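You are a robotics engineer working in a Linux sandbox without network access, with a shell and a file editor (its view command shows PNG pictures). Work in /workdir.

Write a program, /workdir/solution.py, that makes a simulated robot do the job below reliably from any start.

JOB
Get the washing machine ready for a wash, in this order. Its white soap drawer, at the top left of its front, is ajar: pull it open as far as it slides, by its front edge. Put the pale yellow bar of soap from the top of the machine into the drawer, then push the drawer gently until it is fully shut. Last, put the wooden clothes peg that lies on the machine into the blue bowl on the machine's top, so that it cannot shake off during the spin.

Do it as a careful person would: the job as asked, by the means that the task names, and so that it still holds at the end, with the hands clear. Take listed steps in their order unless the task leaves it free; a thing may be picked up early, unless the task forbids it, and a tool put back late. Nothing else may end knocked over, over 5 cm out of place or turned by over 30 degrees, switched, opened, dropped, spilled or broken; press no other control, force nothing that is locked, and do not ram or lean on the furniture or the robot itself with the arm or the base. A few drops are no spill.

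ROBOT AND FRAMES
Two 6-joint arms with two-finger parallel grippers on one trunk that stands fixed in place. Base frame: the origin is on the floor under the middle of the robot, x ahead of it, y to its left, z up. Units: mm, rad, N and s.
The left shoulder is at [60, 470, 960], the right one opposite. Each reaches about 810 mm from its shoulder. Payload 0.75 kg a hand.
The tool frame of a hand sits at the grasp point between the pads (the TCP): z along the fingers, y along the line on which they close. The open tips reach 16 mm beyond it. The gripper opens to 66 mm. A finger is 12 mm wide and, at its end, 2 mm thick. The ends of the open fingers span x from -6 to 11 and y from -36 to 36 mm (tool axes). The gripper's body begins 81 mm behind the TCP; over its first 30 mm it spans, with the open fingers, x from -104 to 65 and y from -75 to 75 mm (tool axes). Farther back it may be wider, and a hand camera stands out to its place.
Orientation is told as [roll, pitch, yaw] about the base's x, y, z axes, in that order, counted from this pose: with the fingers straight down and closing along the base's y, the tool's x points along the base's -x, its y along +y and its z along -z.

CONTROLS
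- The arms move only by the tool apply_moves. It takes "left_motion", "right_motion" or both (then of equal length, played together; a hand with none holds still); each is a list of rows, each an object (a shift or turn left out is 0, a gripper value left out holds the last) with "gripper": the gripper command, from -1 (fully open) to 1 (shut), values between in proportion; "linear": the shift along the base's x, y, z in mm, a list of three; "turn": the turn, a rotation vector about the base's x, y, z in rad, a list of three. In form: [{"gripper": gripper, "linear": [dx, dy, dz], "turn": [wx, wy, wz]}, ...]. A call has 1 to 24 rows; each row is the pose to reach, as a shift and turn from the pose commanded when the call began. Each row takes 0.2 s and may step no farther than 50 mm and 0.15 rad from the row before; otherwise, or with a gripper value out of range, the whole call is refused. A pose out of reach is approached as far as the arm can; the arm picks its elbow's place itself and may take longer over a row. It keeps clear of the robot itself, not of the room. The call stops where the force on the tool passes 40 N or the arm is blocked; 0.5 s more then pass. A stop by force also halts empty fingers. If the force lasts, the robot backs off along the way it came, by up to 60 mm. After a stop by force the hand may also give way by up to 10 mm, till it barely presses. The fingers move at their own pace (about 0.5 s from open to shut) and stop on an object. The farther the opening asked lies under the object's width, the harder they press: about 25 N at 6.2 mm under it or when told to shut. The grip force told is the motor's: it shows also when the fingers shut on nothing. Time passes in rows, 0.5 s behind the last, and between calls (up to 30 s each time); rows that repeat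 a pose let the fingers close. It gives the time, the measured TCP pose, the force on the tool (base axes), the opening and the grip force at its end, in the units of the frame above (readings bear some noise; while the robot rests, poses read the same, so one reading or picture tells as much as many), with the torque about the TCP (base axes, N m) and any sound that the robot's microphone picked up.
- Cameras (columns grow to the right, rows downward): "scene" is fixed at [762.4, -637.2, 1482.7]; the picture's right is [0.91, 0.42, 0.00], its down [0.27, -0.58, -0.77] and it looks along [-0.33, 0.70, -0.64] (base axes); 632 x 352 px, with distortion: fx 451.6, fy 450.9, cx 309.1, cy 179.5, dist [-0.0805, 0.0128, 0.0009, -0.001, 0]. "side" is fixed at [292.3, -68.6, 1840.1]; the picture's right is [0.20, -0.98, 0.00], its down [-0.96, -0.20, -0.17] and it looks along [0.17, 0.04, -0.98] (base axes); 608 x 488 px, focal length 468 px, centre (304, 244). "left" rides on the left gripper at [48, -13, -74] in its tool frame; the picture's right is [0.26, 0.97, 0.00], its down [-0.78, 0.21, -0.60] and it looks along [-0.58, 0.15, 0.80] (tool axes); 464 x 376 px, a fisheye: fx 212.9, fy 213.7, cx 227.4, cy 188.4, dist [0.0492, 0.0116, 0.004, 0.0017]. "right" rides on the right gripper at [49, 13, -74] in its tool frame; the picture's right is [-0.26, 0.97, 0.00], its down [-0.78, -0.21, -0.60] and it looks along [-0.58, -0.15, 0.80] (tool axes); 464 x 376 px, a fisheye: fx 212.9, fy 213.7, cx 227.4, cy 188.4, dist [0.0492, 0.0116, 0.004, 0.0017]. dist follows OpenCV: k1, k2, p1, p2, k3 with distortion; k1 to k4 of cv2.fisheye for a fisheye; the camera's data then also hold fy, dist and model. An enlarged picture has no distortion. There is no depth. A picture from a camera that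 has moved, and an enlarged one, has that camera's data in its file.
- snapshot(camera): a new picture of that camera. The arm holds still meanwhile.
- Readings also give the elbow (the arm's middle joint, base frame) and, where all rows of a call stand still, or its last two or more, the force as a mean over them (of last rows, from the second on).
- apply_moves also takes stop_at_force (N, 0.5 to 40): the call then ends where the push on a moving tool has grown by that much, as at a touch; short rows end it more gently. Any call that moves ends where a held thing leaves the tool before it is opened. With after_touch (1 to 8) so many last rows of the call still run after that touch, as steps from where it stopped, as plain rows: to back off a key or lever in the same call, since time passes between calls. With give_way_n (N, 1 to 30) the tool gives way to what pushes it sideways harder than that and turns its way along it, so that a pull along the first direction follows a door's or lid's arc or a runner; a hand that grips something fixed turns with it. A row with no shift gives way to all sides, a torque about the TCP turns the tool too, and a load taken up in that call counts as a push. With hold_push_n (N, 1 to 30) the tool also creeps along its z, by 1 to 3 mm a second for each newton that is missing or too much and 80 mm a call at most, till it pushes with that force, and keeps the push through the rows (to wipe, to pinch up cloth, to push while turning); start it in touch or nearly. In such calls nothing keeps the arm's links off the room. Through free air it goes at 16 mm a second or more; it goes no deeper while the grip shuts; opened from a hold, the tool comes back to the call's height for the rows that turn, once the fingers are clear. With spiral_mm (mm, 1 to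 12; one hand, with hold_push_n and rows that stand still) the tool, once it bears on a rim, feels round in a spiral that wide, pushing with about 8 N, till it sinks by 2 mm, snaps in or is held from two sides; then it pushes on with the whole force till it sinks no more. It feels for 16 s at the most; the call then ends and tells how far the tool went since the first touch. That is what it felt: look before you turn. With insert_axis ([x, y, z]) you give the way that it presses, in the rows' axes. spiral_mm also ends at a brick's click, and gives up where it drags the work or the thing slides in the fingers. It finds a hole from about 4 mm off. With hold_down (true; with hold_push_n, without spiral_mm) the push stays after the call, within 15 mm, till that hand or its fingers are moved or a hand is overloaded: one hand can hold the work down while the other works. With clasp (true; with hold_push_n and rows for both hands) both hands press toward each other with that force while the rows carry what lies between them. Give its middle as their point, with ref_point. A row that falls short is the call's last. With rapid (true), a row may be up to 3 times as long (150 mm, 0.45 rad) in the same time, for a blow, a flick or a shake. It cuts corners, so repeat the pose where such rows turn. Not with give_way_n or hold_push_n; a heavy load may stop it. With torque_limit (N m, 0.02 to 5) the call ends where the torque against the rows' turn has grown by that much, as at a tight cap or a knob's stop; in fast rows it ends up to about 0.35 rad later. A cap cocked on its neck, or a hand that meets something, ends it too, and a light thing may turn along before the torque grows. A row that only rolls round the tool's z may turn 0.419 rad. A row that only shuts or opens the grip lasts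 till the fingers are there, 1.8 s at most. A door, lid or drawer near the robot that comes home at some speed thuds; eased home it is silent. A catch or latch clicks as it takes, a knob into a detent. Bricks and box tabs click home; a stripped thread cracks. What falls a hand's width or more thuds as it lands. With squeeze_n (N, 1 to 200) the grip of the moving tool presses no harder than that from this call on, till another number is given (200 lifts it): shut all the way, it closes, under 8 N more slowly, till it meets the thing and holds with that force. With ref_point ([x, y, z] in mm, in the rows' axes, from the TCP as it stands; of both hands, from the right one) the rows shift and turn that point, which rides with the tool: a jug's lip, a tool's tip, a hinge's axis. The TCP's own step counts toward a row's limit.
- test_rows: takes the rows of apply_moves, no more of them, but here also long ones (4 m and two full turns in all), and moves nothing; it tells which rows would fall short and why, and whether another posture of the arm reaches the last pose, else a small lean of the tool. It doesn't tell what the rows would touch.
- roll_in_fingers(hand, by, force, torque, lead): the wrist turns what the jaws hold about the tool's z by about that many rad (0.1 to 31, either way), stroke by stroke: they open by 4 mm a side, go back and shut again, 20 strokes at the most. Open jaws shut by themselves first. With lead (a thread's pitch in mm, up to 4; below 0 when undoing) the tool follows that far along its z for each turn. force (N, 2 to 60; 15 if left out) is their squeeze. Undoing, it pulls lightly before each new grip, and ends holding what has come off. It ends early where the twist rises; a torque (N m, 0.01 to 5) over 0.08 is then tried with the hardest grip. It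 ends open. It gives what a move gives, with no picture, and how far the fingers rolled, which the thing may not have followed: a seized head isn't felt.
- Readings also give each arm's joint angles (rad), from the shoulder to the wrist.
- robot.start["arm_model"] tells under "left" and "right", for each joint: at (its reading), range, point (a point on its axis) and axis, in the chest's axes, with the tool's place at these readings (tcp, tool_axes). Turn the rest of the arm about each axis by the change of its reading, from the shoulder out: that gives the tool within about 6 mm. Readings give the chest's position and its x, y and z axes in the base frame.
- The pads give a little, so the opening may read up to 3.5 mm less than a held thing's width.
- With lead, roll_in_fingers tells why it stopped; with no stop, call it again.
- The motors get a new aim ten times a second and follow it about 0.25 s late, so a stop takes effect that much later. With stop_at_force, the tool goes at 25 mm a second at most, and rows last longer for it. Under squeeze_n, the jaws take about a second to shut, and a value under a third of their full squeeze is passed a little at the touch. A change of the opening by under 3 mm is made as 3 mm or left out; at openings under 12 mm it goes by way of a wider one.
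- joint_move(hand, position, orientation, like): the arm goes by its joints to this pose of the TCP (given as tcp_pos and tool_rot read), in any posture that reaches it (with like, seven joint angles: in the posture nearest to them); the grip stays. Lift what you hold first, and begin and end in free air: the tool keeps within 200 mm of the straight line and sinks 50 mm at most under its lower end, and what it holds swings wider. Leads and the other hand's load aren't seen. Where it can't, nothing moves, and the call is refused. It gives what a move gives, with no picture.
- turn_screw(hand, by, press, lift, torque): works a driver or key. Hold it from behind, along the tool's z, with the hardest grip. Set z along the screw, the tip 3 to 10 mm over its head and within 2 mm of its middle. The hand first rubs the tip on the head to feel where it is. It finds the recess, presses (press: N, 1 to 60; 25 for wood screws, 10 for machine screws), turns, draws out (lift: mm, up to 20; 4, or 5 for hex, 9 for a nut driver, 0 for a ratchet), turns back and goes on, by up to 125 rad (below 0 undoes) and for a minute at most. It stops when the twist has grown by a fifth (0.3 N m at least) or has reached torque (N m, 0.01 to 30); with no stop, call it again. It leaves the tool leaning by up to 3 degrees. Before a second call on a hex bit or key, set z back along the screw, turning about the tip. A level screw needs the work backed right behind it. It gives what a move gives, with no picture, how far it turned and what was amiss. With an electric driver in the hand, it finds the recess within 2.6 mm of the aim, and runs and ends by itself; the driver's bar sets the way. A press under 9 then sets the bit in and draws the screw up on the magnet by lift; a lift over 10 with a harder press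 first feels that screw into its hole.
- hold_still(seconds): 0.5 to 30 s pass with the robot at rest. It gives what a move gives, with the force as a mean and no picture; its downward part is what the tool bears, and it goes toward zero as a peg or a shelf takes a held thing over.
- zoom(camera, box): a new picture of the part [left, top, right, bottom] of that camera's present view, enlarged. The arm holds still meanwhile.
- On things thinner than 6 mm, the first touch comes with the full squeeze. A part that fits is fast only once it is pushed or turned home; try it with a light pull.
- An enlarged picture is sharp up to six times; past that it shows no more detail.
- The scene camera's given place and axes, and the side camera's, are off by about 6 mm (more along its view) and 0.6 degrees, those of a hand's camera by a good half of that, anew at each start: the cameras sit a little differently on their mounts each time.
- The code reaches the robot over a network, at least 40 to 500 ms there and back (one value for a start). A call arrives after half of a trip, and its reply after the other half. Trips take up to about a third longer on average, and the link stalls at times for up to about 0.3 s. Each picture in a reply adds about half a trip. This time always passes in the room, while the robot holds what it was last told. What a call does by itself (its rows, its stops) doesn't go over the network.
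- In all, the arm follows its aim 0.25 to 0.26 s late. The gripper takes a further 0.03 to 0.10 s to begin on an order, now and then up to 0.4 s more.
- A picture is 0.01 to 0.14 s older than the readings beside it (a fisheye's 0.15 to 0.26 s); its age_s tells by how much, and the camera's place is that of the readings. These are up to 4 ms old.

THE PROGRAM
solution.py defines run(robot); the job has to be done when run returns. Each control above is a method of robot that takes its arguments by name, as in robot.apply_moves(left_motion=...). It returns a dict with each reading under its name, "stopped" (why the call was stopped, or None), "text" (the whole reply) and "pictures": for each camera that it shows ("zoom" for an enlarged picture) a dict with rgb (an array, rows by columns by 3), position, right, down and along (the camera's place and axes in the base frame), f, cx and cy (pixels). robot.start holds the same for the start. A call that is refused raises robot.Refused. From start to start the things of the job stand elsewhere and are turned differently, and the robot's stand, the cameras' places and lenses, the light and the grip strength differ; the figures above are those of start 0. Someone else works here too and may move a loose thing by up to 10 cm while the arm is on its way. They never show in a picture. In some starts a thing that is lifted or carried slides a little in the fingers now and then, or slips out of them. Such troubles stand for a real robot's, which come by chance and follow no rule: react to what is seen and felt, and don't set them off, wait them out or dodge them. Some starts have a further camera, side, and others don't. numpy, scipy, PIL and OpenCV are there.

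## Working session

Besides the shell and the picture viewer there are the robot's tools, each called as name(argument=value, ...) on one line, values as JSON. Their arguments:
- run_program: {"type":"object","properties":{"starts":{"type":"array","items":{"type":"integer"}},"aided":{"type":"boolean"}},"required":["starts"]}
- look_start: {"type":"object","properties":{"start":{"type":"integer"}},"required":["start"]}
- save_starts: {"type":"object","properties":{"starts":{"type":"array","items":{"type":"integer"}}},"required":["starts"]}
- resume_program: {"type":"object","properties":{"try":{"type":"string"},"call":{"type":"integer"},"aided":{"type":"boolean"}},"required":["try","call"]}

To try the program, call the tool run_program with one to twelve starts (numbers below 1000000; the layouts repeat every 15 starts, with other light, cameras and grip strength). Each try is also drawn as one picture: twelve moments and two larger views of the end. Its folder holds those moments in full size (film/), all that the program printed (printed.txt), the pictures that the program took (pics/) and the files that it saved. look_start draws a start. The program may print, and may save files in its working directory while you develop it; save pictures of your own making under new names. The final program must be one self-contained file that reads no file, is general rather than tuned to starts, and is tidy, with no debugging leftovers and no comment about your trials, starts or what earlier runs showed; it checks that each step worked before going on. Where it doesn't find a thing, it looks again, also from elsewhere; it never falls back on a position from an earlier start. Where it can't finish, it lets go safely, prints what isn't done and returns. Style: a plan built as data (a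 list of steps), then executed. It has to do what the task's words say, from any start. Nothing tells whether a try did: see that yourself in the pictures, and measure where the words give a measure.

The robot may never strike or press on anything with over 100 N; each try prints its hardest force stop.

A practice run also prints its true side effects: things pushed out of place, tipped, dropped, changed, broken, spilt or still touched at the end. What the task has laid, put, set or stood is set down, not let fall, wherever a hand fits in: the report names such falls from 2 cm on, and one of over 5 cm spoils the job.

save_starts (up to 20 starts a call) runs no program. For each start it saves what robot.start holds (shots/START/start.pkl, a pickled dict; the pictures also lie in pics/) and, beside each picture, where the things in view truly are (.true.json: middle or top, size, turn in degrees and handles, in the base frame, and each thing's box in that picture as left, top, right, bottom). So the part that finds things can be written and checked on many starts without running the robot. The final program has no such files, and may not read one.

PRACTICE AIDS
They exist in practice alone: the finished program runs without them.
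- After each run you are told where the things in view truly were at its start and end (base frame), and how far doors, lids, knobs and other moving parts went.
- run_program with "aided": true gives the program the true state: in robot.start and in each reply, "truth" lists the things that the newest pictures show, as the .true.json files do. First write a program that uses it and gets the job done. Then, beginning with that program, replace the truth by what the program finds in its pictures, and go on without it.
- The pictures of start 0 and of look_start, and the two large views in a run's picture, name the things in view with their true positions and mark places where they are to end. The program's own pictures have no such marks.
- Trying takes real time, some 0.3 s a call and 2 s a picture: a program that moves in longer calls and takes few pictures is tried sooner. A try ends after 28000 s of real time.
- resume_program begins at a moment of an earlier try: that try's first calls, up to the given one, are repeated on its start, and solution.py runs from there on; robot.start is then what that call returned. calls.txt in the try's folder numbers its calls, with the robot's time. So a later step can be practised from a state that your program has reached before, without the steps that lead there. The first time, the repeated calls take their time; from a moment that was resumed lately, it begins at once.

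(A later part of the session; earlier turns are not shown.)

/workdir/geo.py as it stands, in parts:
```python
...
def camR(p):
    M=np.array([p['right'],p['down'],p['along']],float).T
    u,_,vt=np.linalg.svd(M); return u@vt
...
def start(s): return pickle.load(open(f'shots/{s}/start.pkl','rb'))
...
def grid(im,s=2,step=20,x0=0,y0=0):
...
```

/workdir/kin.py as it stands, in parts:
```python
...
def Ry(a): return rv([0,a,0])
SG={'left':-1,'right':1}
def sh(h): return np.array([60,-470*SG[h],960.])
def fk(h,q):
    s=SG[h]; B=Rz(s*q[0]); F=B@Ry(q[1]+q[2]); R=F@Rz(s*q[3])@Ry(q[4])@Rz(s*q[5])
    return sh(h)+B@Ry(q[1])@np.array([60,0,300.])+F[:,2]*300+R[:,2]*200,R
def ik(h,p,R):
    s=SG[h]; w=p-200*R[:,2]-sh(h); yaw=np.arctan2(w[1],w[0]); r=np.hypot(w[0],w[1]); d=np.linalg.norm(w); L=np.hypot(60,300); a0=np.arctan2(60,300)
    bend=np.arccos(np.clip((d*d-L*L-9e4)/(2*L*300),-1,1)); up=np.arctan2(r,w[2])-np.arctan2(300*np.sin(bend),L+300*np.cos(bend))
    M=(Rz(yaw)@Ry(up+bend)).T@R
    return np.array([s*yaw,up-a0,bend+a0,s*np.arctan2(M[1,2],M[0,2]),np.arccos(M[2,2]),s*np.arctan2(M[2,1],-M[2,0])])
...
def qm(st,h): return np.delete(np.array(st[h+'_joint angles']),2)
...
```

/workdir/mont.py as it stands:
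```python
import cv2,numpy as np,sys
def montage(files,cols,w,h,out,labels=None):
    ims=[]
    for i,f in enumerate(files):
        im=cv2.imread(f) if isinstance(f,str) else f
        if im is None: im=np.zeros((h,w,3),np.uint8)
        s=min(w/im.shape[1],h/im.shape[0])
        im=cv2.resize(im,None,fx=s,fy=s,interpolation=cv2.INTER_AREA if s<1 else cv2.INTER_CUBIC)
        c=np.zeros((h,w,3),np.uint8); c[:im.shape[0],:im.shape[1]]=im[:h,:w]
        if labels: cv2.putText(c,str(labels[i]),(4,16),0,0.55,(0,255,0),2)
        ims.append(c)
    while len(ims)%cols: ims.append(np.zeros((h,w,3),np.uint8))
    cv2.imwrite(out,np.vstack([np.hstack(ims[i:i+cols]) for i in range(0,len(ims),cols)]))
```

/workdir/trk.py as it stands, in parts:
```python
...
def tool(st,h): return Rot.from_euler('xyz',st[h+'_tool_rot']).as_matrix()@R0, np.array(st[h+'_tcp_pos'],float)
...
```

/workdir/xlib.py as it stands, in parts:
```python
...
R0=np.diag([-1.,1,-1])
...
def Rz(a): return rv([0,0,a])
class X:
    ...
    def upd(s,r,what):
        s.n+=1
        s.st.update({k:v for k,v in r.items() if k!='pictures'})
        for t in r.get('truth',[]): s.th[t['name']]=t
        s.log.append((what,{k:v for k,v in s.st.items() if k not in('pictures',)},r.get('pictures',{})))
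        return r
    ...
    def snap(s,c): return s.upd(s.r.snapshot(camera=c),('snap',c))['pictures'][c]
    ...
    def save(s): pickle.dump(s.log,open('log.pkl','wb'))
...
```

View /workdir/view/a.png

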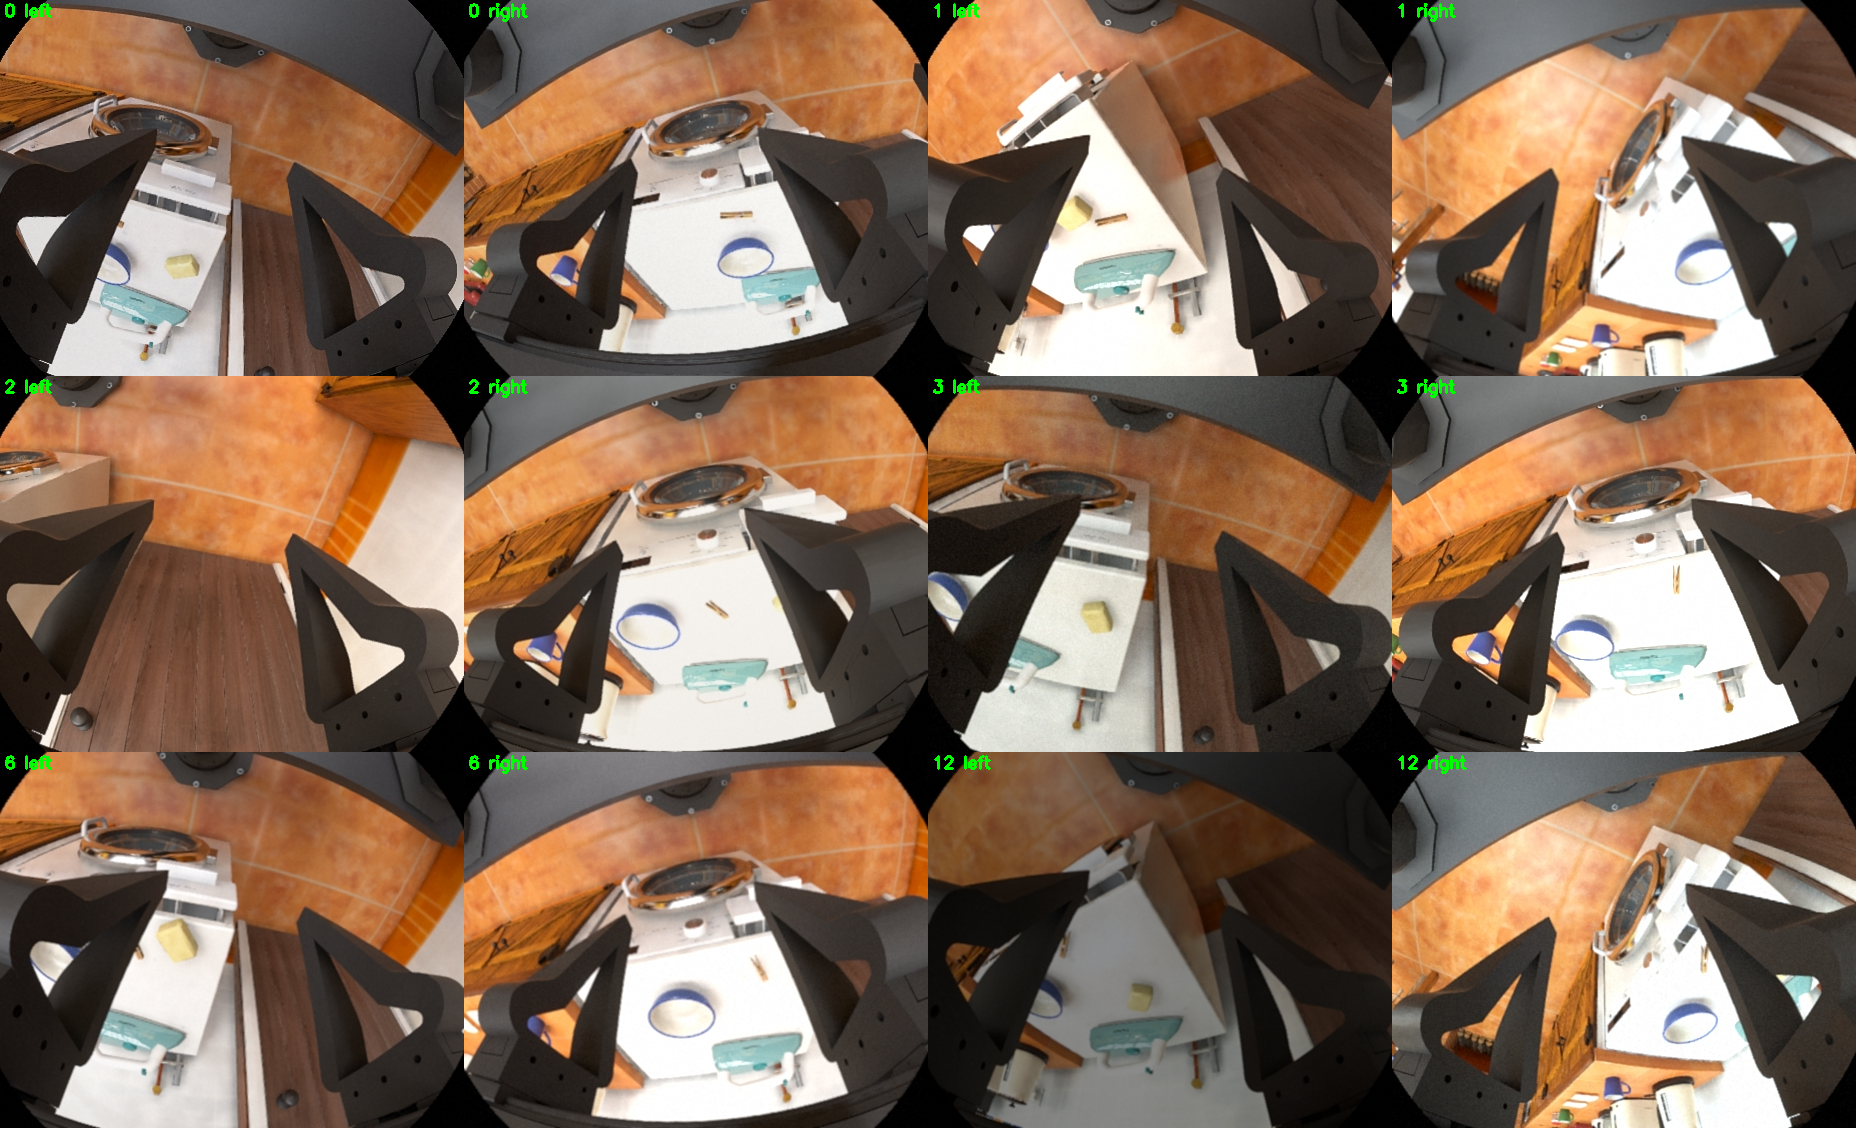

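```bash
cd /workdir; cat > body.py <<'EOF'
def run(robot):
    x=X(robot); x.show=lambda *a,**k:None
    np.set_printoptions(suppress=True,linewidth=200)
    rng=np.random.default_rng(1); data=[]
    def eul(R): return [float(v) for v in Rot.from_matrix(R@R0).as_euler('xyz')]
    try:
        for h,o in (('left','right'),('right','left')):
            s=-SG[h]
            r=x.upd(robot.joint_move(hand=o,position=[260,-s*400,1150],orientation=[0,0,0]),'jm'); print(r['text'][:400]); print(r[o+'_tcp_pos'],r[o+'_tool_rot'])
            p=np.array([400,s*150,1100.]); R=R0.copy()
            r=x.upd(robot.joint_move(hand=h,position=list(p),orientation=eul(R)),'jm'); print(r[h+'_tcp_pos'],r[h+'_tool_rot'],r['t'])
            c=ik(h,p,R); print('e',np.round((qm(x.st,h)-c)*1e3))
            for i in range(36):
                for _ in range(1000):
                    big=i%3==0
                    if big:
                        P=np.array([rng.uniform(330,680),s*rng.uniform(-60,200),rng.uniform(990,1060)]); a=np.arctan2(*(P-sh(h))[1::-1])
                        Rn=Rz(a)@Ry(-rng.uniform(0,.9))@Rz(rng.uniform(-1,1))@R0; q=ik(h,P,Rn)
                    else: q=c+rng.normal(size=6)*[.03,.06,.06,.04,.04,.04]; P,Rn=fk(h,q)
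                    if np.linalg.norm(P-200*Rn[:,2]-sh(h))<597 and np.linalg.norm(fk(h,q)[0]-P)<.1 and q[4]>.25 and abs(q[3])<1.5 and P[2]>965 and q[2]>.45: break
                n=int(max(2,np.ceil(np.abs(q-c).max()/.05))); n=min(n,24)
                p0,Ra=fk(h,c); rows=[]
                for k in range(1,n+1):
                    p1,Rb=fk(h,c+(q-c)*k/n); rows.append({'linear':list(p1-p0),'turn':list(Rot.from_matrix(Rb@Ra.T).as_rotvec())})
                try: r=x.upd(robot.apply_moves(**{h+'_motion':rows}),'mv')
                except robot.Refused as e: print('refused',e); continue
                if r['stopped']: print('stopped',r['stopped']); break
                data.append((h,c.copy(),q.copy(),qm(x.st,h),n,np.array(r[h+'_force']))); c=q
                if big: x.snap(h)
        pickle.dump(data,open('data.pkl','wb'))
    finally: x.save()
EOF
cat xlib.py kin.py body.py > solution.py
```

```text
(no output)
```

run_program(starts=[2,5,9], aided=true)

```text
start 2: the program ran to its end; ended at 165 s after 100 calls; force stops 0; side effects: none; picture: runs/009_start2/film.png
truly, at the start (base frame, mm): washing machine soap drawer middle [507.0, 106.0, 770.0], slid to 40.0 (shut 0.0, open 200.0); home-made soap bar middle [597.0, 79.0, 867.0], turned 131.0 degrees; clothes peg middle [597.0, -86.0, 855.0], turned 28.0 degrees; bowl middle [578.0, -241.0, 877.0], turned -16.0 degrees; washing machine program dial middle [456.0, -75.0, 776.0], turned to -0.0 degrees (shut 0.0, open 315.0)
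truly, at the end (base frame, mm): washing machine soap drawer middle [507.0, 106.0, 770.0], slid to 40.0 (shut 0.0, open 200.0); home-made soap bar middle [597.0, 79.0, 867.0], turned 131.0 degrees; clothes peg middle [597.0, -86.0, 855.0], turned 28.0 degrees; bowl middle [578.0, -241.0, 877.0], turned -16.0 degrees; washing machine program dial middle [456.0, -75.0, 776.0], turned to -0.0 degrees (shut 0.0, open 315.0)
truly, parts that move: washing machine soap drawer slides from 0 (shut) to 200 (open) mm: 40 at the start, 40 to 40 on the way, 40 at the end; washing machine program dial turns from 0 (shut) to 315 (open) degrees: -0 at the start, -0 to -0 on the way, -0 at the end; washing machine power button slides from 0 (shut) to 2 (open) mm: -0 at the start, -0 to -0 on the way, -0 at the end; iron heat dial turns from 0 (shut) to 270 (open) degrees: 0 at the start, 0 to 0 on the way, 0 at the end; washing machine start button slides from 0 (shut) to 2 (open) mm: -0 at the start, -0 to -0 on the way, -0 at the end; kettle switch turns from 0 (shut) to 14 (open) degrees: 0 at the start, 0 to 0 on the way, 0 at the end
t: 1.6
left_tcp_pos: [309.9, 735.9, 1075.5]
left_tool_rot: [-0.025, 0.025, 0.0]
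left_force: [-1.1, -1.3, 0.3]
left_torque: [-0.02, 0.0, 0.01]
left_opening: 66.0
left_grasp_force: 0.0
left_joint angles: [-0.815, 0.044, 0.0, 1.468, -0.002, 1.665, -0.815]
left_elbow: [109.8, 523.0, 1257.0]
right_tcp_pos: [265.0, -397.1, 1146.9]
right_tool_rot: [-0.003, 0.007, 0.002]
right_force: [9.5, 4.0, 8.5]
right
[265.0, -397.1, 1146.9] [-0.003, 0.007, 0.002]
[400.4, 150.9, 1093.1] [0.009, 0.014, 0.0] 4.2
e [-3.  3. 19.  3. -7. -3.]
t: 79.8
left_tcp_pos: [264.6, 397.6, 1146.4]
left_tool_rot: [0.005, 0.014, -0.009]
left_force: [9.8, -4.6, 7.8]
left_torque: [-0.01, -0.32, 0.02]
left_opening: 66.0
left_grasp_force: 0.0
left_joint angles: [0.34, -0.417, 0.0, 1.691, 0.0, 1.883, 0.33]
left_elbow: [-3.1, 492.0, 1257.9]
right_tcp_pos: [260.9, -399.9, 1147.0]
right_tool_rot: [-0.003, 0.008, 0.0]
right_force: [0.8, 0.1, 0.9]
right_torq
[264.6, 397.6, 1146.4] [0.005, 0.014, -0.009]
[399.0, -152.3, 1094.0] [-0.014, 0.016, 0.003] 81.6
e [-3.  2. 19.  2.  0. -6.]

start 5: the program ran to its end; ended at 181 s after 95 calls; force stops 1, the hardest at 40 N; side effects: none; picture: runs/009_start5/film.png
truly, at the start (base frame, mm): washing machine soap drawer middle [507.0, 56.0, 770.0], slid to 40.0 (shut 0.0, open 200.0); home-made soap bar middle [629.0, -51.0, 867.0], turned 7.0 degrees; clothes peg middle [521.0, -71.0, 855.0], turned -178.0 degrees; bowl middle [558.0, -264.0, 877.0], turned 63.0 degrees; washing machine program dial middle [456.0, -125.0, 776.0], turned to -0.0 degrees (shut 0.0, open 315.0)
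truly, at the end (base frame, mm): washing machine soap drawer middle [507.0, 56.0, 770.0], slid to 40.0 (shut 0.0, open 200.0); home-made soap bar middle [629.0, -51.0, 867.0], turned 7.0 degrees; clothes peg middle [521.0, -71.0, 855.0], turned -178.0 degrees; bowl middle [605.0, -309.0, 877.0], turned 63.0 degrees; iron heat dial middle [800.0, -165.0, 929.0], turned to 0.0 degrees (shut 0.0, open 270.0); iron middle [800.0, -150.0, 926.0], turned -90.0 degrees; washing machine program dial middle [456.0, -125.0, 776.0], turned to -0.0 degrees (shut 0.0, open 315.0)
truly, parts that move: washing machine soap drawer slides from 0 (shut) to 200 (open) mm: 40 at the start, 40 to 40 on the way, 40 at the end; washing machine program dial turns from 0 (shut) to 315 (open) degrees: -0 at the start, -0 to -0 on the way, -0 at the end; washing machine start button slides from 0 (shut) to 2 (open) mm: -0 at the start, -0 to -0 on the way, -0 at the end; washing machine power button slides from 0 (shut) to 2 (open) mm: -0 at the start, -0 to -0 on the way, -0 at the end; iron heat dial turns from 0 (shut) to 270 (open) degrees: 0 at the start, 0 to 0 on the way, 0 at the end
t: 1.8
left_tcp_pos: [270.9, 103.9, 1089.7]
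left_tool_rot: [0.011, 0.005, 0.0]
left_force: [0.2, 2.2, -3.2]
left_torque: [-0.17, -0.08, 0.0]
left_opening: 66.0
left_grasp_force: 0.0
left_joint angles: [1.047, 0.241, 0.0, 1.154, 0.0, 1.758, 1.047]
left_elbow: [125.1, 358.1, 1237.0]
right_tcp_pos: [264.5, -396.9, 1146.0]
right_tool_rot: [-0.001, 0.014, -0.002]
right_force: [8.8, 4.5, 7.3]
right_torq
[264.5, -396.9, 1146.0] [-0.001, 0.014, -0.002]
[397.9, 149.4, 1094.7] [0.012, 0.01, -0.002] 3.4
e [ 4.  3. 15.  0. -2.  2.]
stopped stopped in row 2 (left hand): the force on the tool passed its limit at 40 N (the readings are from after the stop); the commanded pose is now the measured one
t: 90.7
left_tcp_pos: [265.6, 398.0, 1145.9]
left_tool_rot: [0.007, 0.012, 0.0]
left_force: [11.3, -6.1, 8.7]
left_torque: [-0.04, -0.45, 0.02]
left_opening: 66.0
left_grasp_force: 0.1
left_joint angles: [0.34, -0.414, 0.0, 1.691, -0.003, 1.88, 0.337]
left_elbow: [-3.0, 492.0, 1259.1]
right_tcp_pos: [260.9, -399.8, 1146.8]
right_tool_rot: [-0.003, 0.01, 0.0]
right_force: [1.5, 0.8, 0.0]
right_torq
[265.6, 398.0, 1145.9] [0.007, 0.012, 0.0]
[400.1, -151.7, 1094.3] [-0.012, 0.009, 0.002] 93.0
e [-3.  2. 21. -2. -7. -5.]

start 9: the program ran to its end; ended at 142 s after 73 calls; force stops 1, the hardest at 40 N; side effects: none; picture: runs/009_start9/film.png
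truly, at the start (base frame, mm): washing machine soap drawer middle [507.0, 6.0, 770.0], slid to 40.0 (shut 0.0, open 200.0); home-made soap bar middle [535.0, -112.0, 867.0], turned -6.0 degrees; clothes peg middle [611.0, -220.0, 855.0], turned -130.0 degrees; bowl middle [594.0, -392.0, 877.0], turned -174.0 degrees; washing machine program dial middle [456.0, -175.0, 776.0], turned to -0.0 degrees (shut 0.0, open 315.0); washing machine power button middle [464.0, -330.0, 760.0], slid to -0.0 (shut 0.0, open 2.0)
truly, at the end (base frame, mm): washing machine soap drawer middle [507.0, 6.0, 770.0], slid to 40.0 (shut 0.0, open 200.0); home-made soap bar middle [535.0, -112.0, 867.0], turned -6.0 degrees; clothes peg middle [611.0, -220.0, 855.0], turned -130.0 degrees; bowl middle [594.0, -392.0, 877.0], turned -174.0 degrees; washing machine program dial middle [456.0, -175.0, 776.0], turned to -0.0 degrees (shut 0.0, open 315.0); washing machine power button middle [464.0, -330.0, 760.0], slid to -0.0 (shut 0.0, open 2.0); washing machine start button middle [464.0, -435.0, 760.0], slid to -0.0 (shut 0.0, open 2.0)
truly, parts that move: washing machine soap drawer slides from 0 (shut) to 200 (open) mm: 40 at the start, 40 to 40 on the way, 40 at the end; washing machine program dial turns from 0 (shut) to 315 (open) degrees: -0 at the start, -0 to -0 on the way, -0 at the end; washing machine power button slides from 0 (shut) to 2 (open) mm: -0 at the start, -0 to -0 on the way, -0 at the end; washing machine start button slides from 0 (shut) to 2 (open) mm: -0 at the start, -0 to -0 on the way, -0 at the end; iron heat dial turns from 0 (shut) to 270 (open) degrees: 0 at the start, 0 to 0 on the way, 0 at the end
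t: 1.5
left_tcp_pos: [286.9, 41.1, 1089.1]
left_tool_rot: [0.016, 0.008, -0.002]
left_force: [-10.7, 19.4, -14.4]
left_torque: [-0.37, -0.16, -0.02]
left_opening: 66.0
left_grasp_force: 0.1
left_joint angles: [1.084, 0.55, 0.0, 0.668, 0.0, 1.943, 1.082]
left_elbow: [157.0, 287.1, 1185.0]
right_tcp_pos: [264.9, -396.8, 1146.3]
right_tool_rot: [-0.003, 0.014, 0.004]
right_force: [9.7, 5.5, 7.7]
righ
[264.9, -396.8, 1146.3] [-0.003, 0.014, 0.004]
[403.4, 144.7, 1079.2] [0.029, 0.03, 0.002] 2.9
e [ 4. 45.  0.  0. -3.  4.]
stopped stopped in row 7 (left hand): the force on the tool passed its limit at 40 N (the readings are from after the stop); the commanded pose is now the measured one
t: 43.5
left_tcp_pos: [265.6, 397.4, 1146.3]
left_tool_rot: [0.006, 0.014, -0.003]
left_force: [10.9, -5.6, 9.4]
left_torque: [-0.04, -0.39, 0.04]
left_opening: 66.0
left_grasp_force: 0.0
left_joint angles: [0.34, -0.414, 0.0, 1.689, 0.0, 1.881, 0.335]
left_elbow: [-2.0, 491.8, 1258.9]
right_tcp_pos: [261.7, -399.0, 1146.3]
right_tool_rot: [-0.005, 0.018, 0.0]
right_force: [-0.8, -0.6, -1.4]
right
[265.6, 397.4, 1146.3] [0.006, 0.014, -0.003]
[401.4, -151.5, 1093.4] [-0.014, 0.016, 0.002] 45.6
e [-5. 12.  5.  2.  5. -6.]
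```

```bash
cd /workdir; cat > t1.py <<'EOF'
import pickle,numpy as np
from kin import *
np.set_printoptions(suppress=True,linewidth=200,precision=2)
for s in (5,9):
    L=pickle.load(open(f'runs/009_start{s}/log.pkl','rb'))
    for i,(w,st,p) in enumerate(L):
        if st['stopped'] and w=='mv':
            for k in (i-2,i-1,i):
                st=L[k][1]; print(s,L[k][0],st['t'],st['left_tcp_pos'],st['left_tool_rot'],st['left_force'],st['left_joint angles'])
            print(st['text'][:300])
import matplotlib; matplotlib.use('Agg'); import matplotlib.pyplot as plt
fig,ax=plt.subplots(3,6,figsize=(20,10))
for s,col in ((2,'r'),(5,'g'),(9,'b')):
    D=pickle.load(open(f'runs/009_start{s}/data.pkl','rb'))
    for h,c,q,m,n,F in D:
        mk='o' if h=='left' else 'x'
        p,R=fk(h,q); w=p-200*R[:,2]-sh(h); r=np.hypot(w[0],w[1])
        for j in range(6):
            ax[0,j].plot(np.clip(q[j]-c[j],-.2,.2),(m[j]-q[j])*1e3,col+mk,ms=4)
            if abs(q[j]-c[j])>.07: ax[1 if q[j]>c[j] else 2,j].plot(r if j<3 else q[4],(m[j]-q[j])*1e3,col+mk,ms=4)
plt.tight_layout(); plt.savefig('view/a.png',dpi=90)
EOF
python t1.py
```

```text
5 mv 85.8 [660.7, 147.2, 1021.9] [-0.604, -0.444, 0.524] [-19.3, 10.2, -3.8] [0.494, 0.764, 0.0, 0.689, -0.002, 0.956, 0.876]
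5 ('snap', 'left') 85.8 [660.7, 147.2, 1021.9] [-0.604, -0.444, 0.524] [-19.3, 10.2, -3.8] [0.494, 0.764, 0.0, 0.689, -0.002, 0.956, 0.876]
5 mv 88.3 [659.9, 147.8, 1037.5] [-0.639, -0.475, 0.541] [-21.7, 10.1, -6.0] [0.497, 0.724, 0.0, 0.731, -0.017, 0.913, 0.883]
t: 88.3
left_tcp_pos: [659.9, 147.8, 1037.5]
left_tool_rot: [-0.639, -0.475, 0.541]
left_force: [-21.7, 10.1, -6.0]
left_torque: [-0.1, -0.42, 0.05]
left_opening: 66.0
left_grasp_force: 0.1
left_joint angles: [0.497, 0.724, 0.0, 0.731, -0.017, 0.913, 0.883]
left_elbow: [274.0, 354.0, 1145.0]
right_t
9 mv 37.6 [407.3, 4.7, 986.1] [-0.068, -0.189, -0.445] [-1.8, 4.6, 0.8] [0.939, 0.724, 0.0, 0.726, -0.028, 1.494, 0.485]
9 mv 39.0 [417.2, 1.3, 962.0] [0.012, -0.208, -0.376] [-21.0, 29.4, -8.8] [0.962, 0.806, 0.0, 0.656, -0.124, 1.515, 0.583]
9 mv 41.2 [407.8, -2.2, 951.0] [0.037, -0.176, -0.614] [-14.6, 22.9, -7.2] [0.969, 0.799, 0.0, 0.703, -0.096, 1.489, 0.356]
t: 41.2
left_tcp_pos: [407.8, -2.2, 951.0]
left_tool_rot: [0.037, -0.176, -0.614]
left_force: [-14.6, 22.9, -7.2]
left_torque: [-0.33, -0.15, -0.04]
left_opening: 66.0
left_grasp_force: 0.2
left_joint angles: [0.969, 0.799, 0.0, 0.703, -0.096, 1.489, 0.356]
left_elbow: [204.9, 259.1, 1127.1]
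right_tTraceback (most recent call last):
  File "/workdir/t1.py", line 11, in <module>
    import matplotlib; matplotlib.use('Agg'); import matplotlib.pyplot as plt
    ^^^^^^^^^^^^^^^^^
ModuleNotFoundError: No module named 'matplotlib'
```

```bash
cd /workdir; cat > t1.py <<'EOF'
import pickle,numpy as np,cv2
from kin import *
np.set_printoptions(suppress=True,linewidth=200,precision=2)
class Pl:
    def __init__(s,xr,yr,t,w=330,h=300):
        s.im=np.full((h,w,3),255,np.uint8); s.xr,s.yr,s.w,s.h=xr,yr,w,h; cv2.putText(s.im,f'{t} x{xr} y{yr}',(3,12),0,.38,(0,0,0))
        cv2.rectangle(s.im,(0,0),(w-1,h-1),(0,0,0))
        for y in range(int(yr[0]),int(yr[1]),10): cv2.line(s.im,s.p(xr[0],y),s.p(xr[1],y),(150,150,150) if y==0 else (235,235,235))
    def p(s,x,y): return int((x-s.xr[0])/(s.xr[1]-s.xr[0])*s.w),int((s.yr[1]-y)/(s.yr[1]-s.yr[0])*s.h)
    def dot(s,x,y,c,f): cv2.circle(s.im,s.p(x,y),2,c,-1 if f else 1)
if __name__=='__main__':
  A=[[Pl((-.2,.2),(-40,70),f'e{j} vs dq') for j in range(6)],[Pl((250,620),(-40,70),f'e{j} + vs r') for j in range(6)],[Pl((250,620),(-40,70),f'e{j} - vs r') for j in range(6)]]
  for s,col in ((2,(0,0,255)),(5,(0,160,0)),(9,(255,0,0))):
    D=pickle.load(open(f'runs/009_start{s}/data.pkl','rb'))
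    for h,c,q,m,n,F in D:
        p,R=fk(h,q); w=p-200*R[:,2]-sh(h); r=np.hypot(w[0],w[1])
        for j in range(6):
            A[0][j].dot(np.clip(q[j]-c[j],-.19,.19),(m[j]-q[j])*1e3,col,h=='left')
            if abs(q[j]-c[j])>.06: A[1 if q[j]>c[j] else 2][j].dot(r,(m[j]-q[j])*1e3,col,h=='left')
  cv2.imwrite('view/a.png',np.vstack([np.hstack([p.im for p in r]) for r in A]))
EOF
python t1.py
```

```text
(no output)
```

View /workdir/view/a.png

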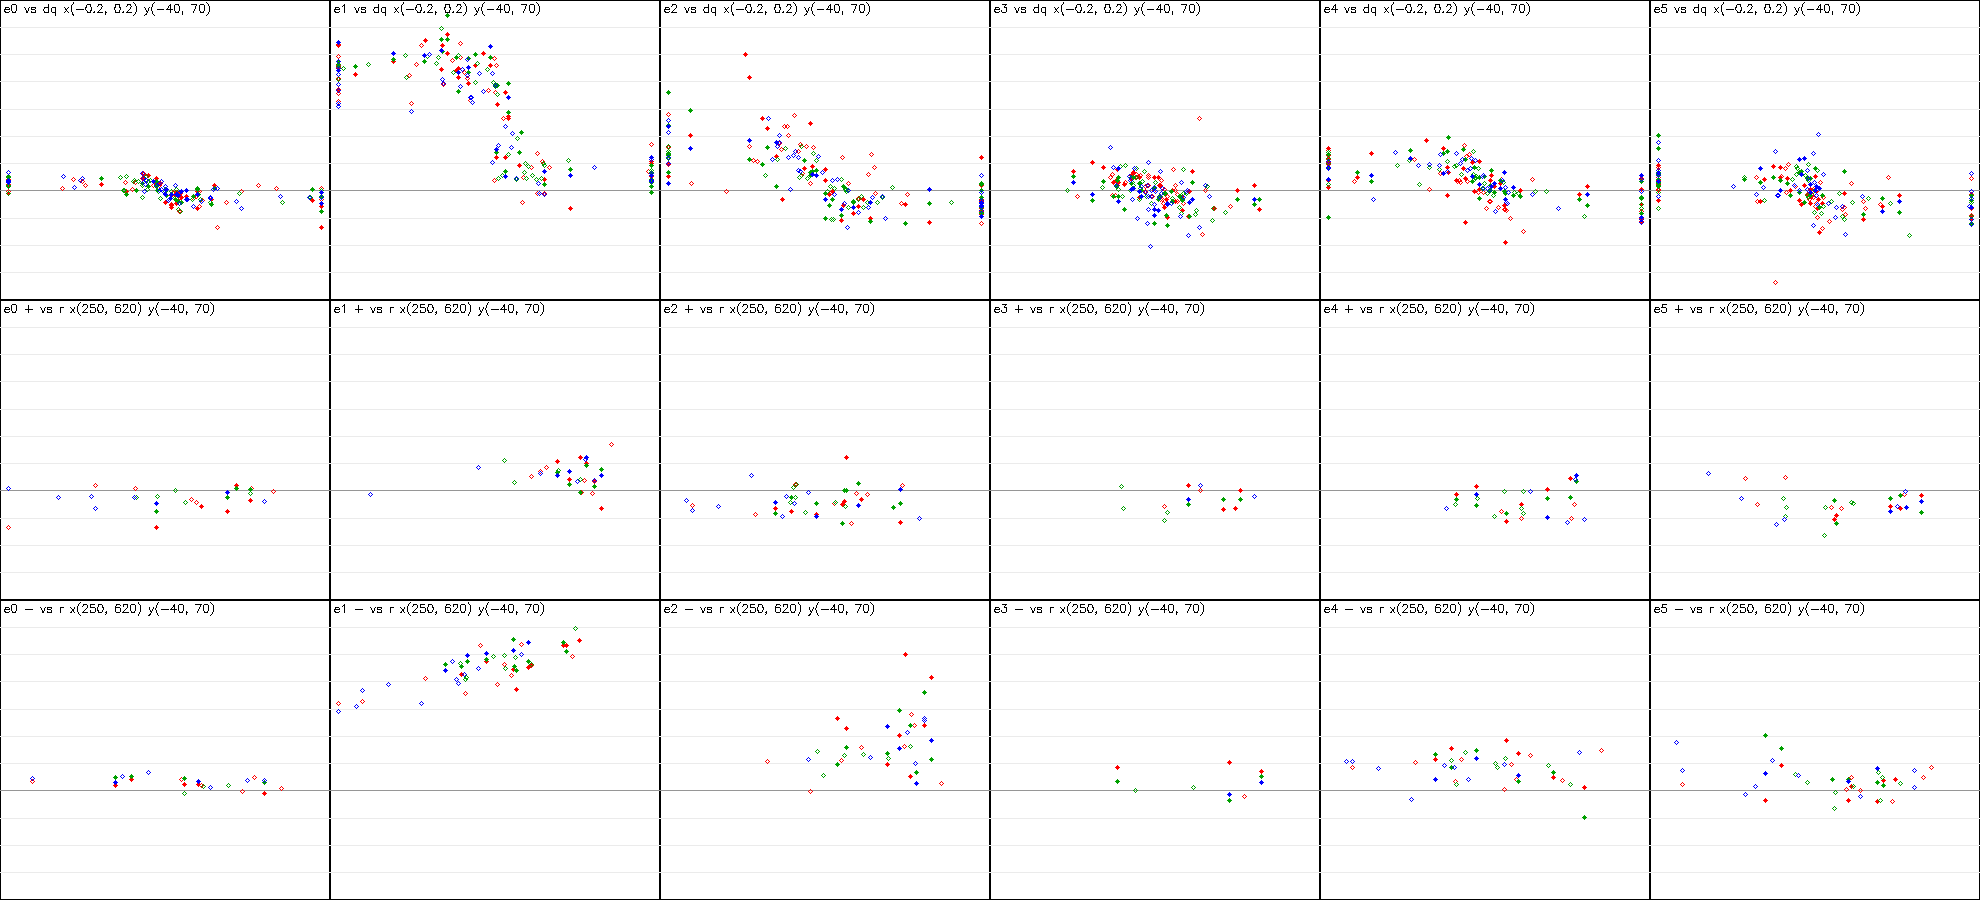

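```bash
cd /workdir; cat > t2.py <<'EOF'
import pickle,numpy as np
from kin import *
from scipy.optimize import least_squares
np.set_printoptions(suppress=True,linewidth=200,precision=2)
D=[]
for s in (2,5,9):
    d=pickle.load(open(f'runs/009_start{s}/data.pkl','rb'))
    for a,b in zip(d,d[1:]):
        if a[0]==b[0]: D.append((s,b[0],a[3],b[2],b[3]))
def pred(x,h,m0,q):
    p,R=fk(h,q); w=p-200*R[:,2]-sh(h); r=np.hypot(w[0],w[1])
    lo=x[:6].copy(); hi=x[6:12].copy(); lo[1]+=x[12]*(r-450)/100; hi[1]+=x[13]*(r-450)/100
    lo[2]+=x[14]*np.sin(q[1]+q[2]-1.5); hi[2]+=x[15]*np.sin(q[1]+q[2]-1.5)
    return np.clip(m0,q+lo/1e3,q+np.maximum(hi,lo)/1e3)
def res(x):
    o=[]
    for s,h,m0,q,m in D:
        p,R=fk(h,pred(x,h,m0,q)); p2,R2=fk(h,m); o.append(np.r_[p2-p,Rot.from_matrix(R2@R.T).as_rotvec()*100])
    return np.array(o)
x=np.array([-3,5,-4,-3,-3,-5,3,45,13,3,9,5,0,7,0,0.])
r=least_squares(lambda x:res(x).ravel(),x,loss='soft_l1',diff_step=1e-2,x_scale=1); print(r.x); o=res(r.x); print(o.std(0),np.percentile(abs(o),[50,90,99],axis=0))
for s in (2,5,9):
    for h in ('left','right'):
        k=[i for i,d in enumerate(D) if d[0]==s and d[1]==h]; print(s,h,o[k].mean(0),o[k].std(0))
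EOF
python t2.py
```

```text
[-2.97  7.07 -4.87 -1.43 -0.37 -5.05  2.34 47.47 12.56  3.08  8.28  1.19  1.93  8.17  1.85  0.06]
[1.02 0.94 1.64 0.36 0.36 0.25] [[0.68 0.63 0.97 0.22 0.23 0.18]
 [1.66 1.56 2.4  0.62 0.6  0.42]
 [2.36 2.13 4.52 0.97 0.89 0.55]]
2 left [-0.03  0.15 -0.12 -0.05  0.04  0.05] [1.22 1.03 2.18 0.37 0.36 0.28]
2 right [-0.24  0.12 -0.03  0.12 -0.12  0.05] [1.06 1.08 1.42 0.41 0.39 0.24]
5 left [ 0.09 -0.12 -0.04  0.04 -0.07  0.05] [1.11 0.79 1.64 0.37 0.34 0.23]
5 right [ 0.26 -0.11  0.45  0.05 -0.18 -0.06] [0.83 1.03 1.3  0.24 0.32 0.28]
9 left [-0.28 -0.24 -1.54  0.29  0.14 -0.  ] [0.95 0.46 1.47 0.35 0.33 0.24]
9 right [-0.11 -0.03  0.03  0.   -0.02 -0.04] [0.75 0.81 1.13 0.35 0.31 0.2 ]
```

```bash
cd /workdir
cat > t1.py <<'EOF'
from trk import *
from mont import montage
np.set_printoptions(suppress=True,precision=2,linewidth=200)
for s in range(6):
    st=start(s)
    for h in ('left','right'):
        p=st['pictures'][h]; R,t=tool(st,h); print(s,h,(p['position']-t)@R,np.degrees(Rot.from_matrix(R.T@camR(p)).as_euler('xyz')),p['f'],p['cx'],p['cy'],p['rgb'].shape,st[h+'_opening'])
L=pickle.load(open('runs/009_start2/log.pkl','rb'))
ims=[];lab=[]
for i,(w,st,P) in enumerate(L):
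    if w[0]=='snap': ims.append(P[w[1]]['rgb'][:,:,::-1].copy()); lab.append(i)
montage(ims[:24],6,330,268,'view/a.png',lab)
EOF
python t1.py
```

```text
0 left [ 47.9  -12.58 -74.45] [-36.57  -0.1   75.24] 212.9 227.4 188.4 (376, 464, 3) 66.0
0 right [ 48.11  12.76 -74.32] [-36.65  -0.02 104.85] 212.9 227.4 188.4 (376, 464, 3) 66.0
1 left [ 48.79 -13.63 -74.39] [-36.62  -0.08  75.16] 212.9 227.4 188.4 (376, 464, 3) 66.0
1 right [ 49.02  12.45 -74.34] [-36.63  -0.08 104.82] 212.9 227.4 188.4 (376, 464, 3) 66.0
2 left [ 48.97 -12.05 -74.02] [-36.7    0.11  75.09] 212.9 227.4 188.4 (376, 464, 3) 66.0
2 right [ 49.02  13.08 -74.51] [-36.68   0.09 104.78] 212.9 227.4 188.4 (376, 464, 3) 66.0
3 left [ 47.97 -12.36 -74.49] [-36.69   0.01  75.16] 212.9 227.4 188.4 (376, 464, 3) 65.9
3 right [ 48.34  12.95 -74.39] [-36.6   -0.05 104.87] 212.9 227.4 188.4 (376, 464, 3) 65.9
4 left [ 49.39 -12.58 -74.15] [-36.52  -0.03  75.14] 212.9 227.4 188.4 (376, 464, 3) 66.0
4 right [ 48.87  13.01 -74.32] [-36.55  -0.04 104.84] 212.9 227.4 188.4 (376, 464, 3) 66.0
5 left [ 48.07 -13.29 -73.91] [-36.64  -0.    75.21] 212.9 227.4 188.4 (376, 464, 3) 66.0
5 right [ 48.44  12.56 -74.09] [-36.62   0.06 104.88] 212.9 227.4 188.4 (376, 464, 3) 66.0
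```

View /workdir/view/a.png

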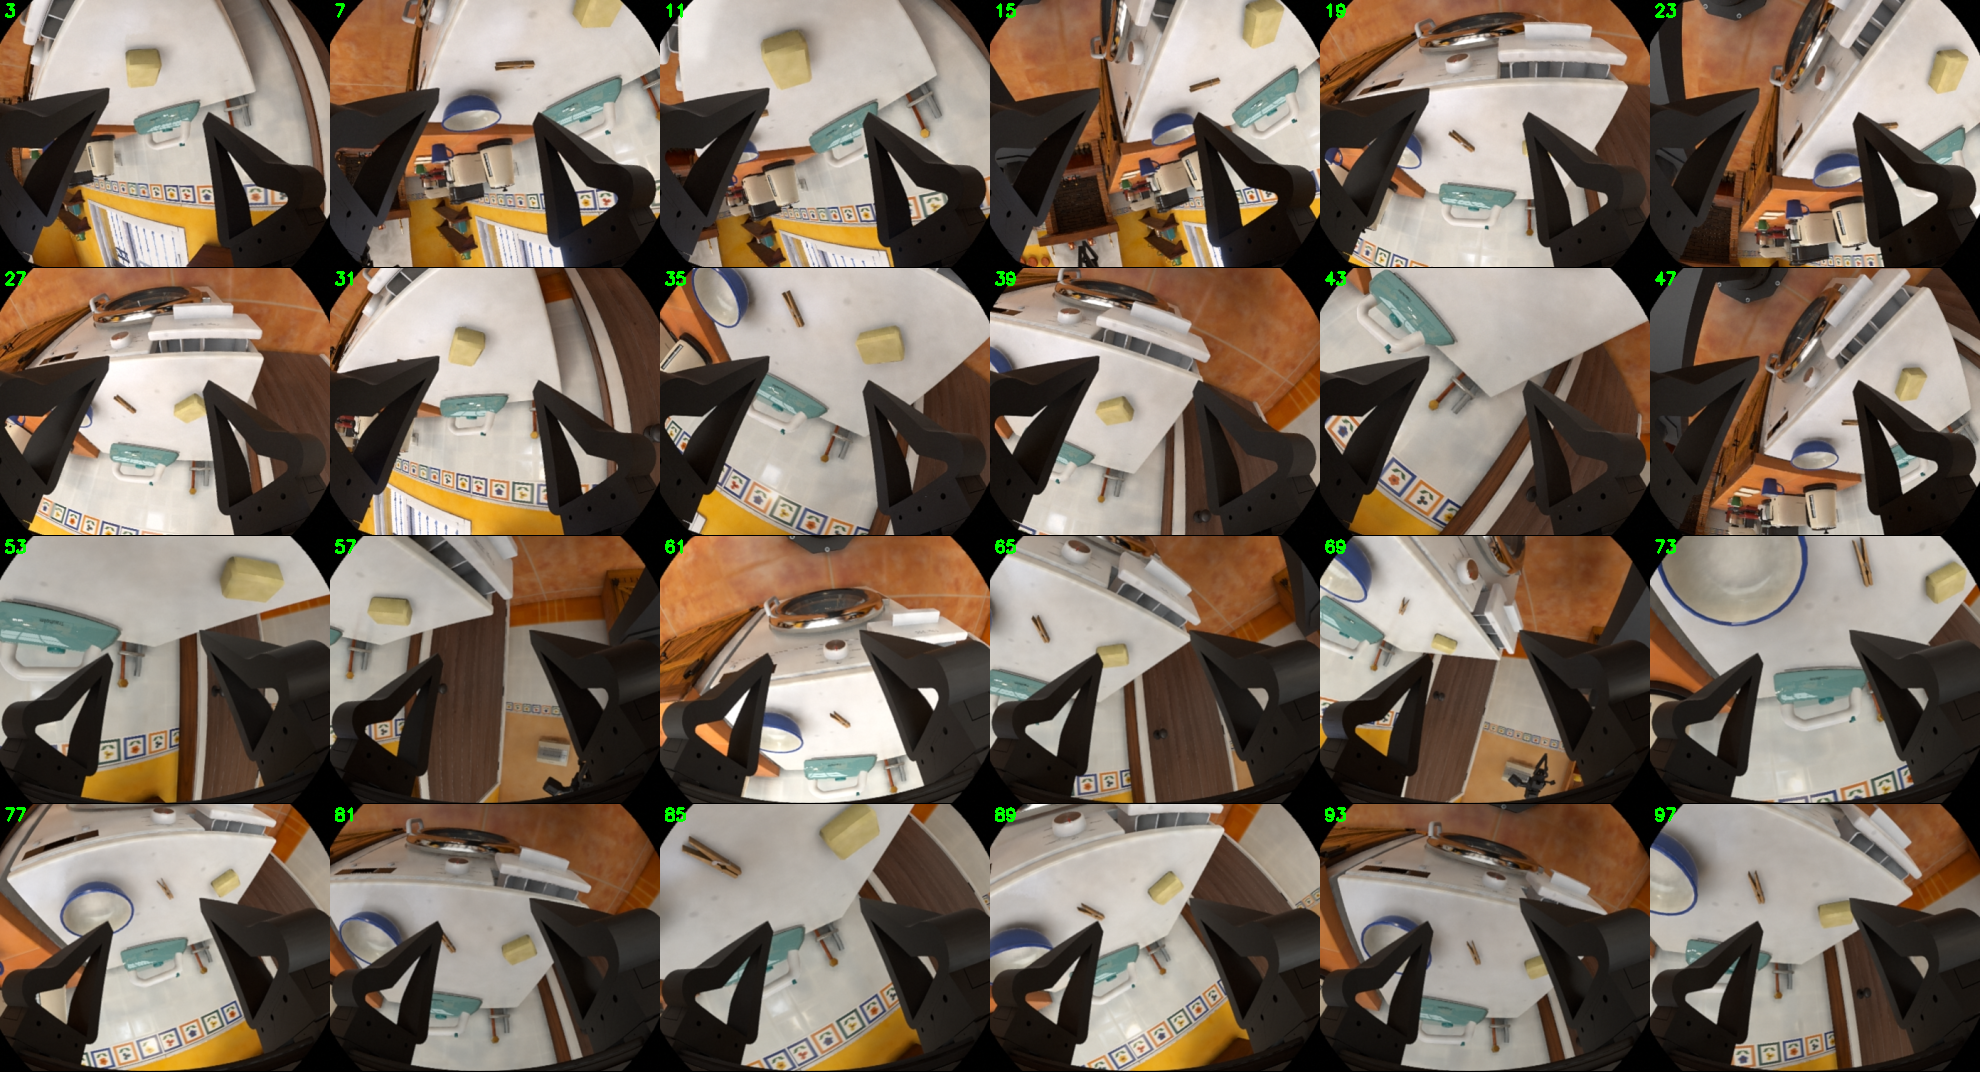

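```bash
cd /workdir; cat > t1.py <<'EOF'
from trk import *
from mont import montage
np.set_printoptions(suppress=True,precision=1,linewidth=200)
out=[]
for h in ('left','right'):
    ims=[start(s)['pictures'][h]['rgb'] for s in range(40)]
    L=pickle.load(open('runs/009_start2/log.pkl','rb'))
    A=np.array([P[w[1]]['rgb'] for w,st,P in L if w[0]=='snap' and w[1]==h]).astype(float)
    im=(255*(A.mean(0)/255)**.5).astype(np.uint8)
    out.append(grid(im[80:340],2,20,0,80)[:,:,::-1].copy())
montage(out,2,928,520,'view/a.png')
EOF
python t1.py
```

```text
(no output)
```

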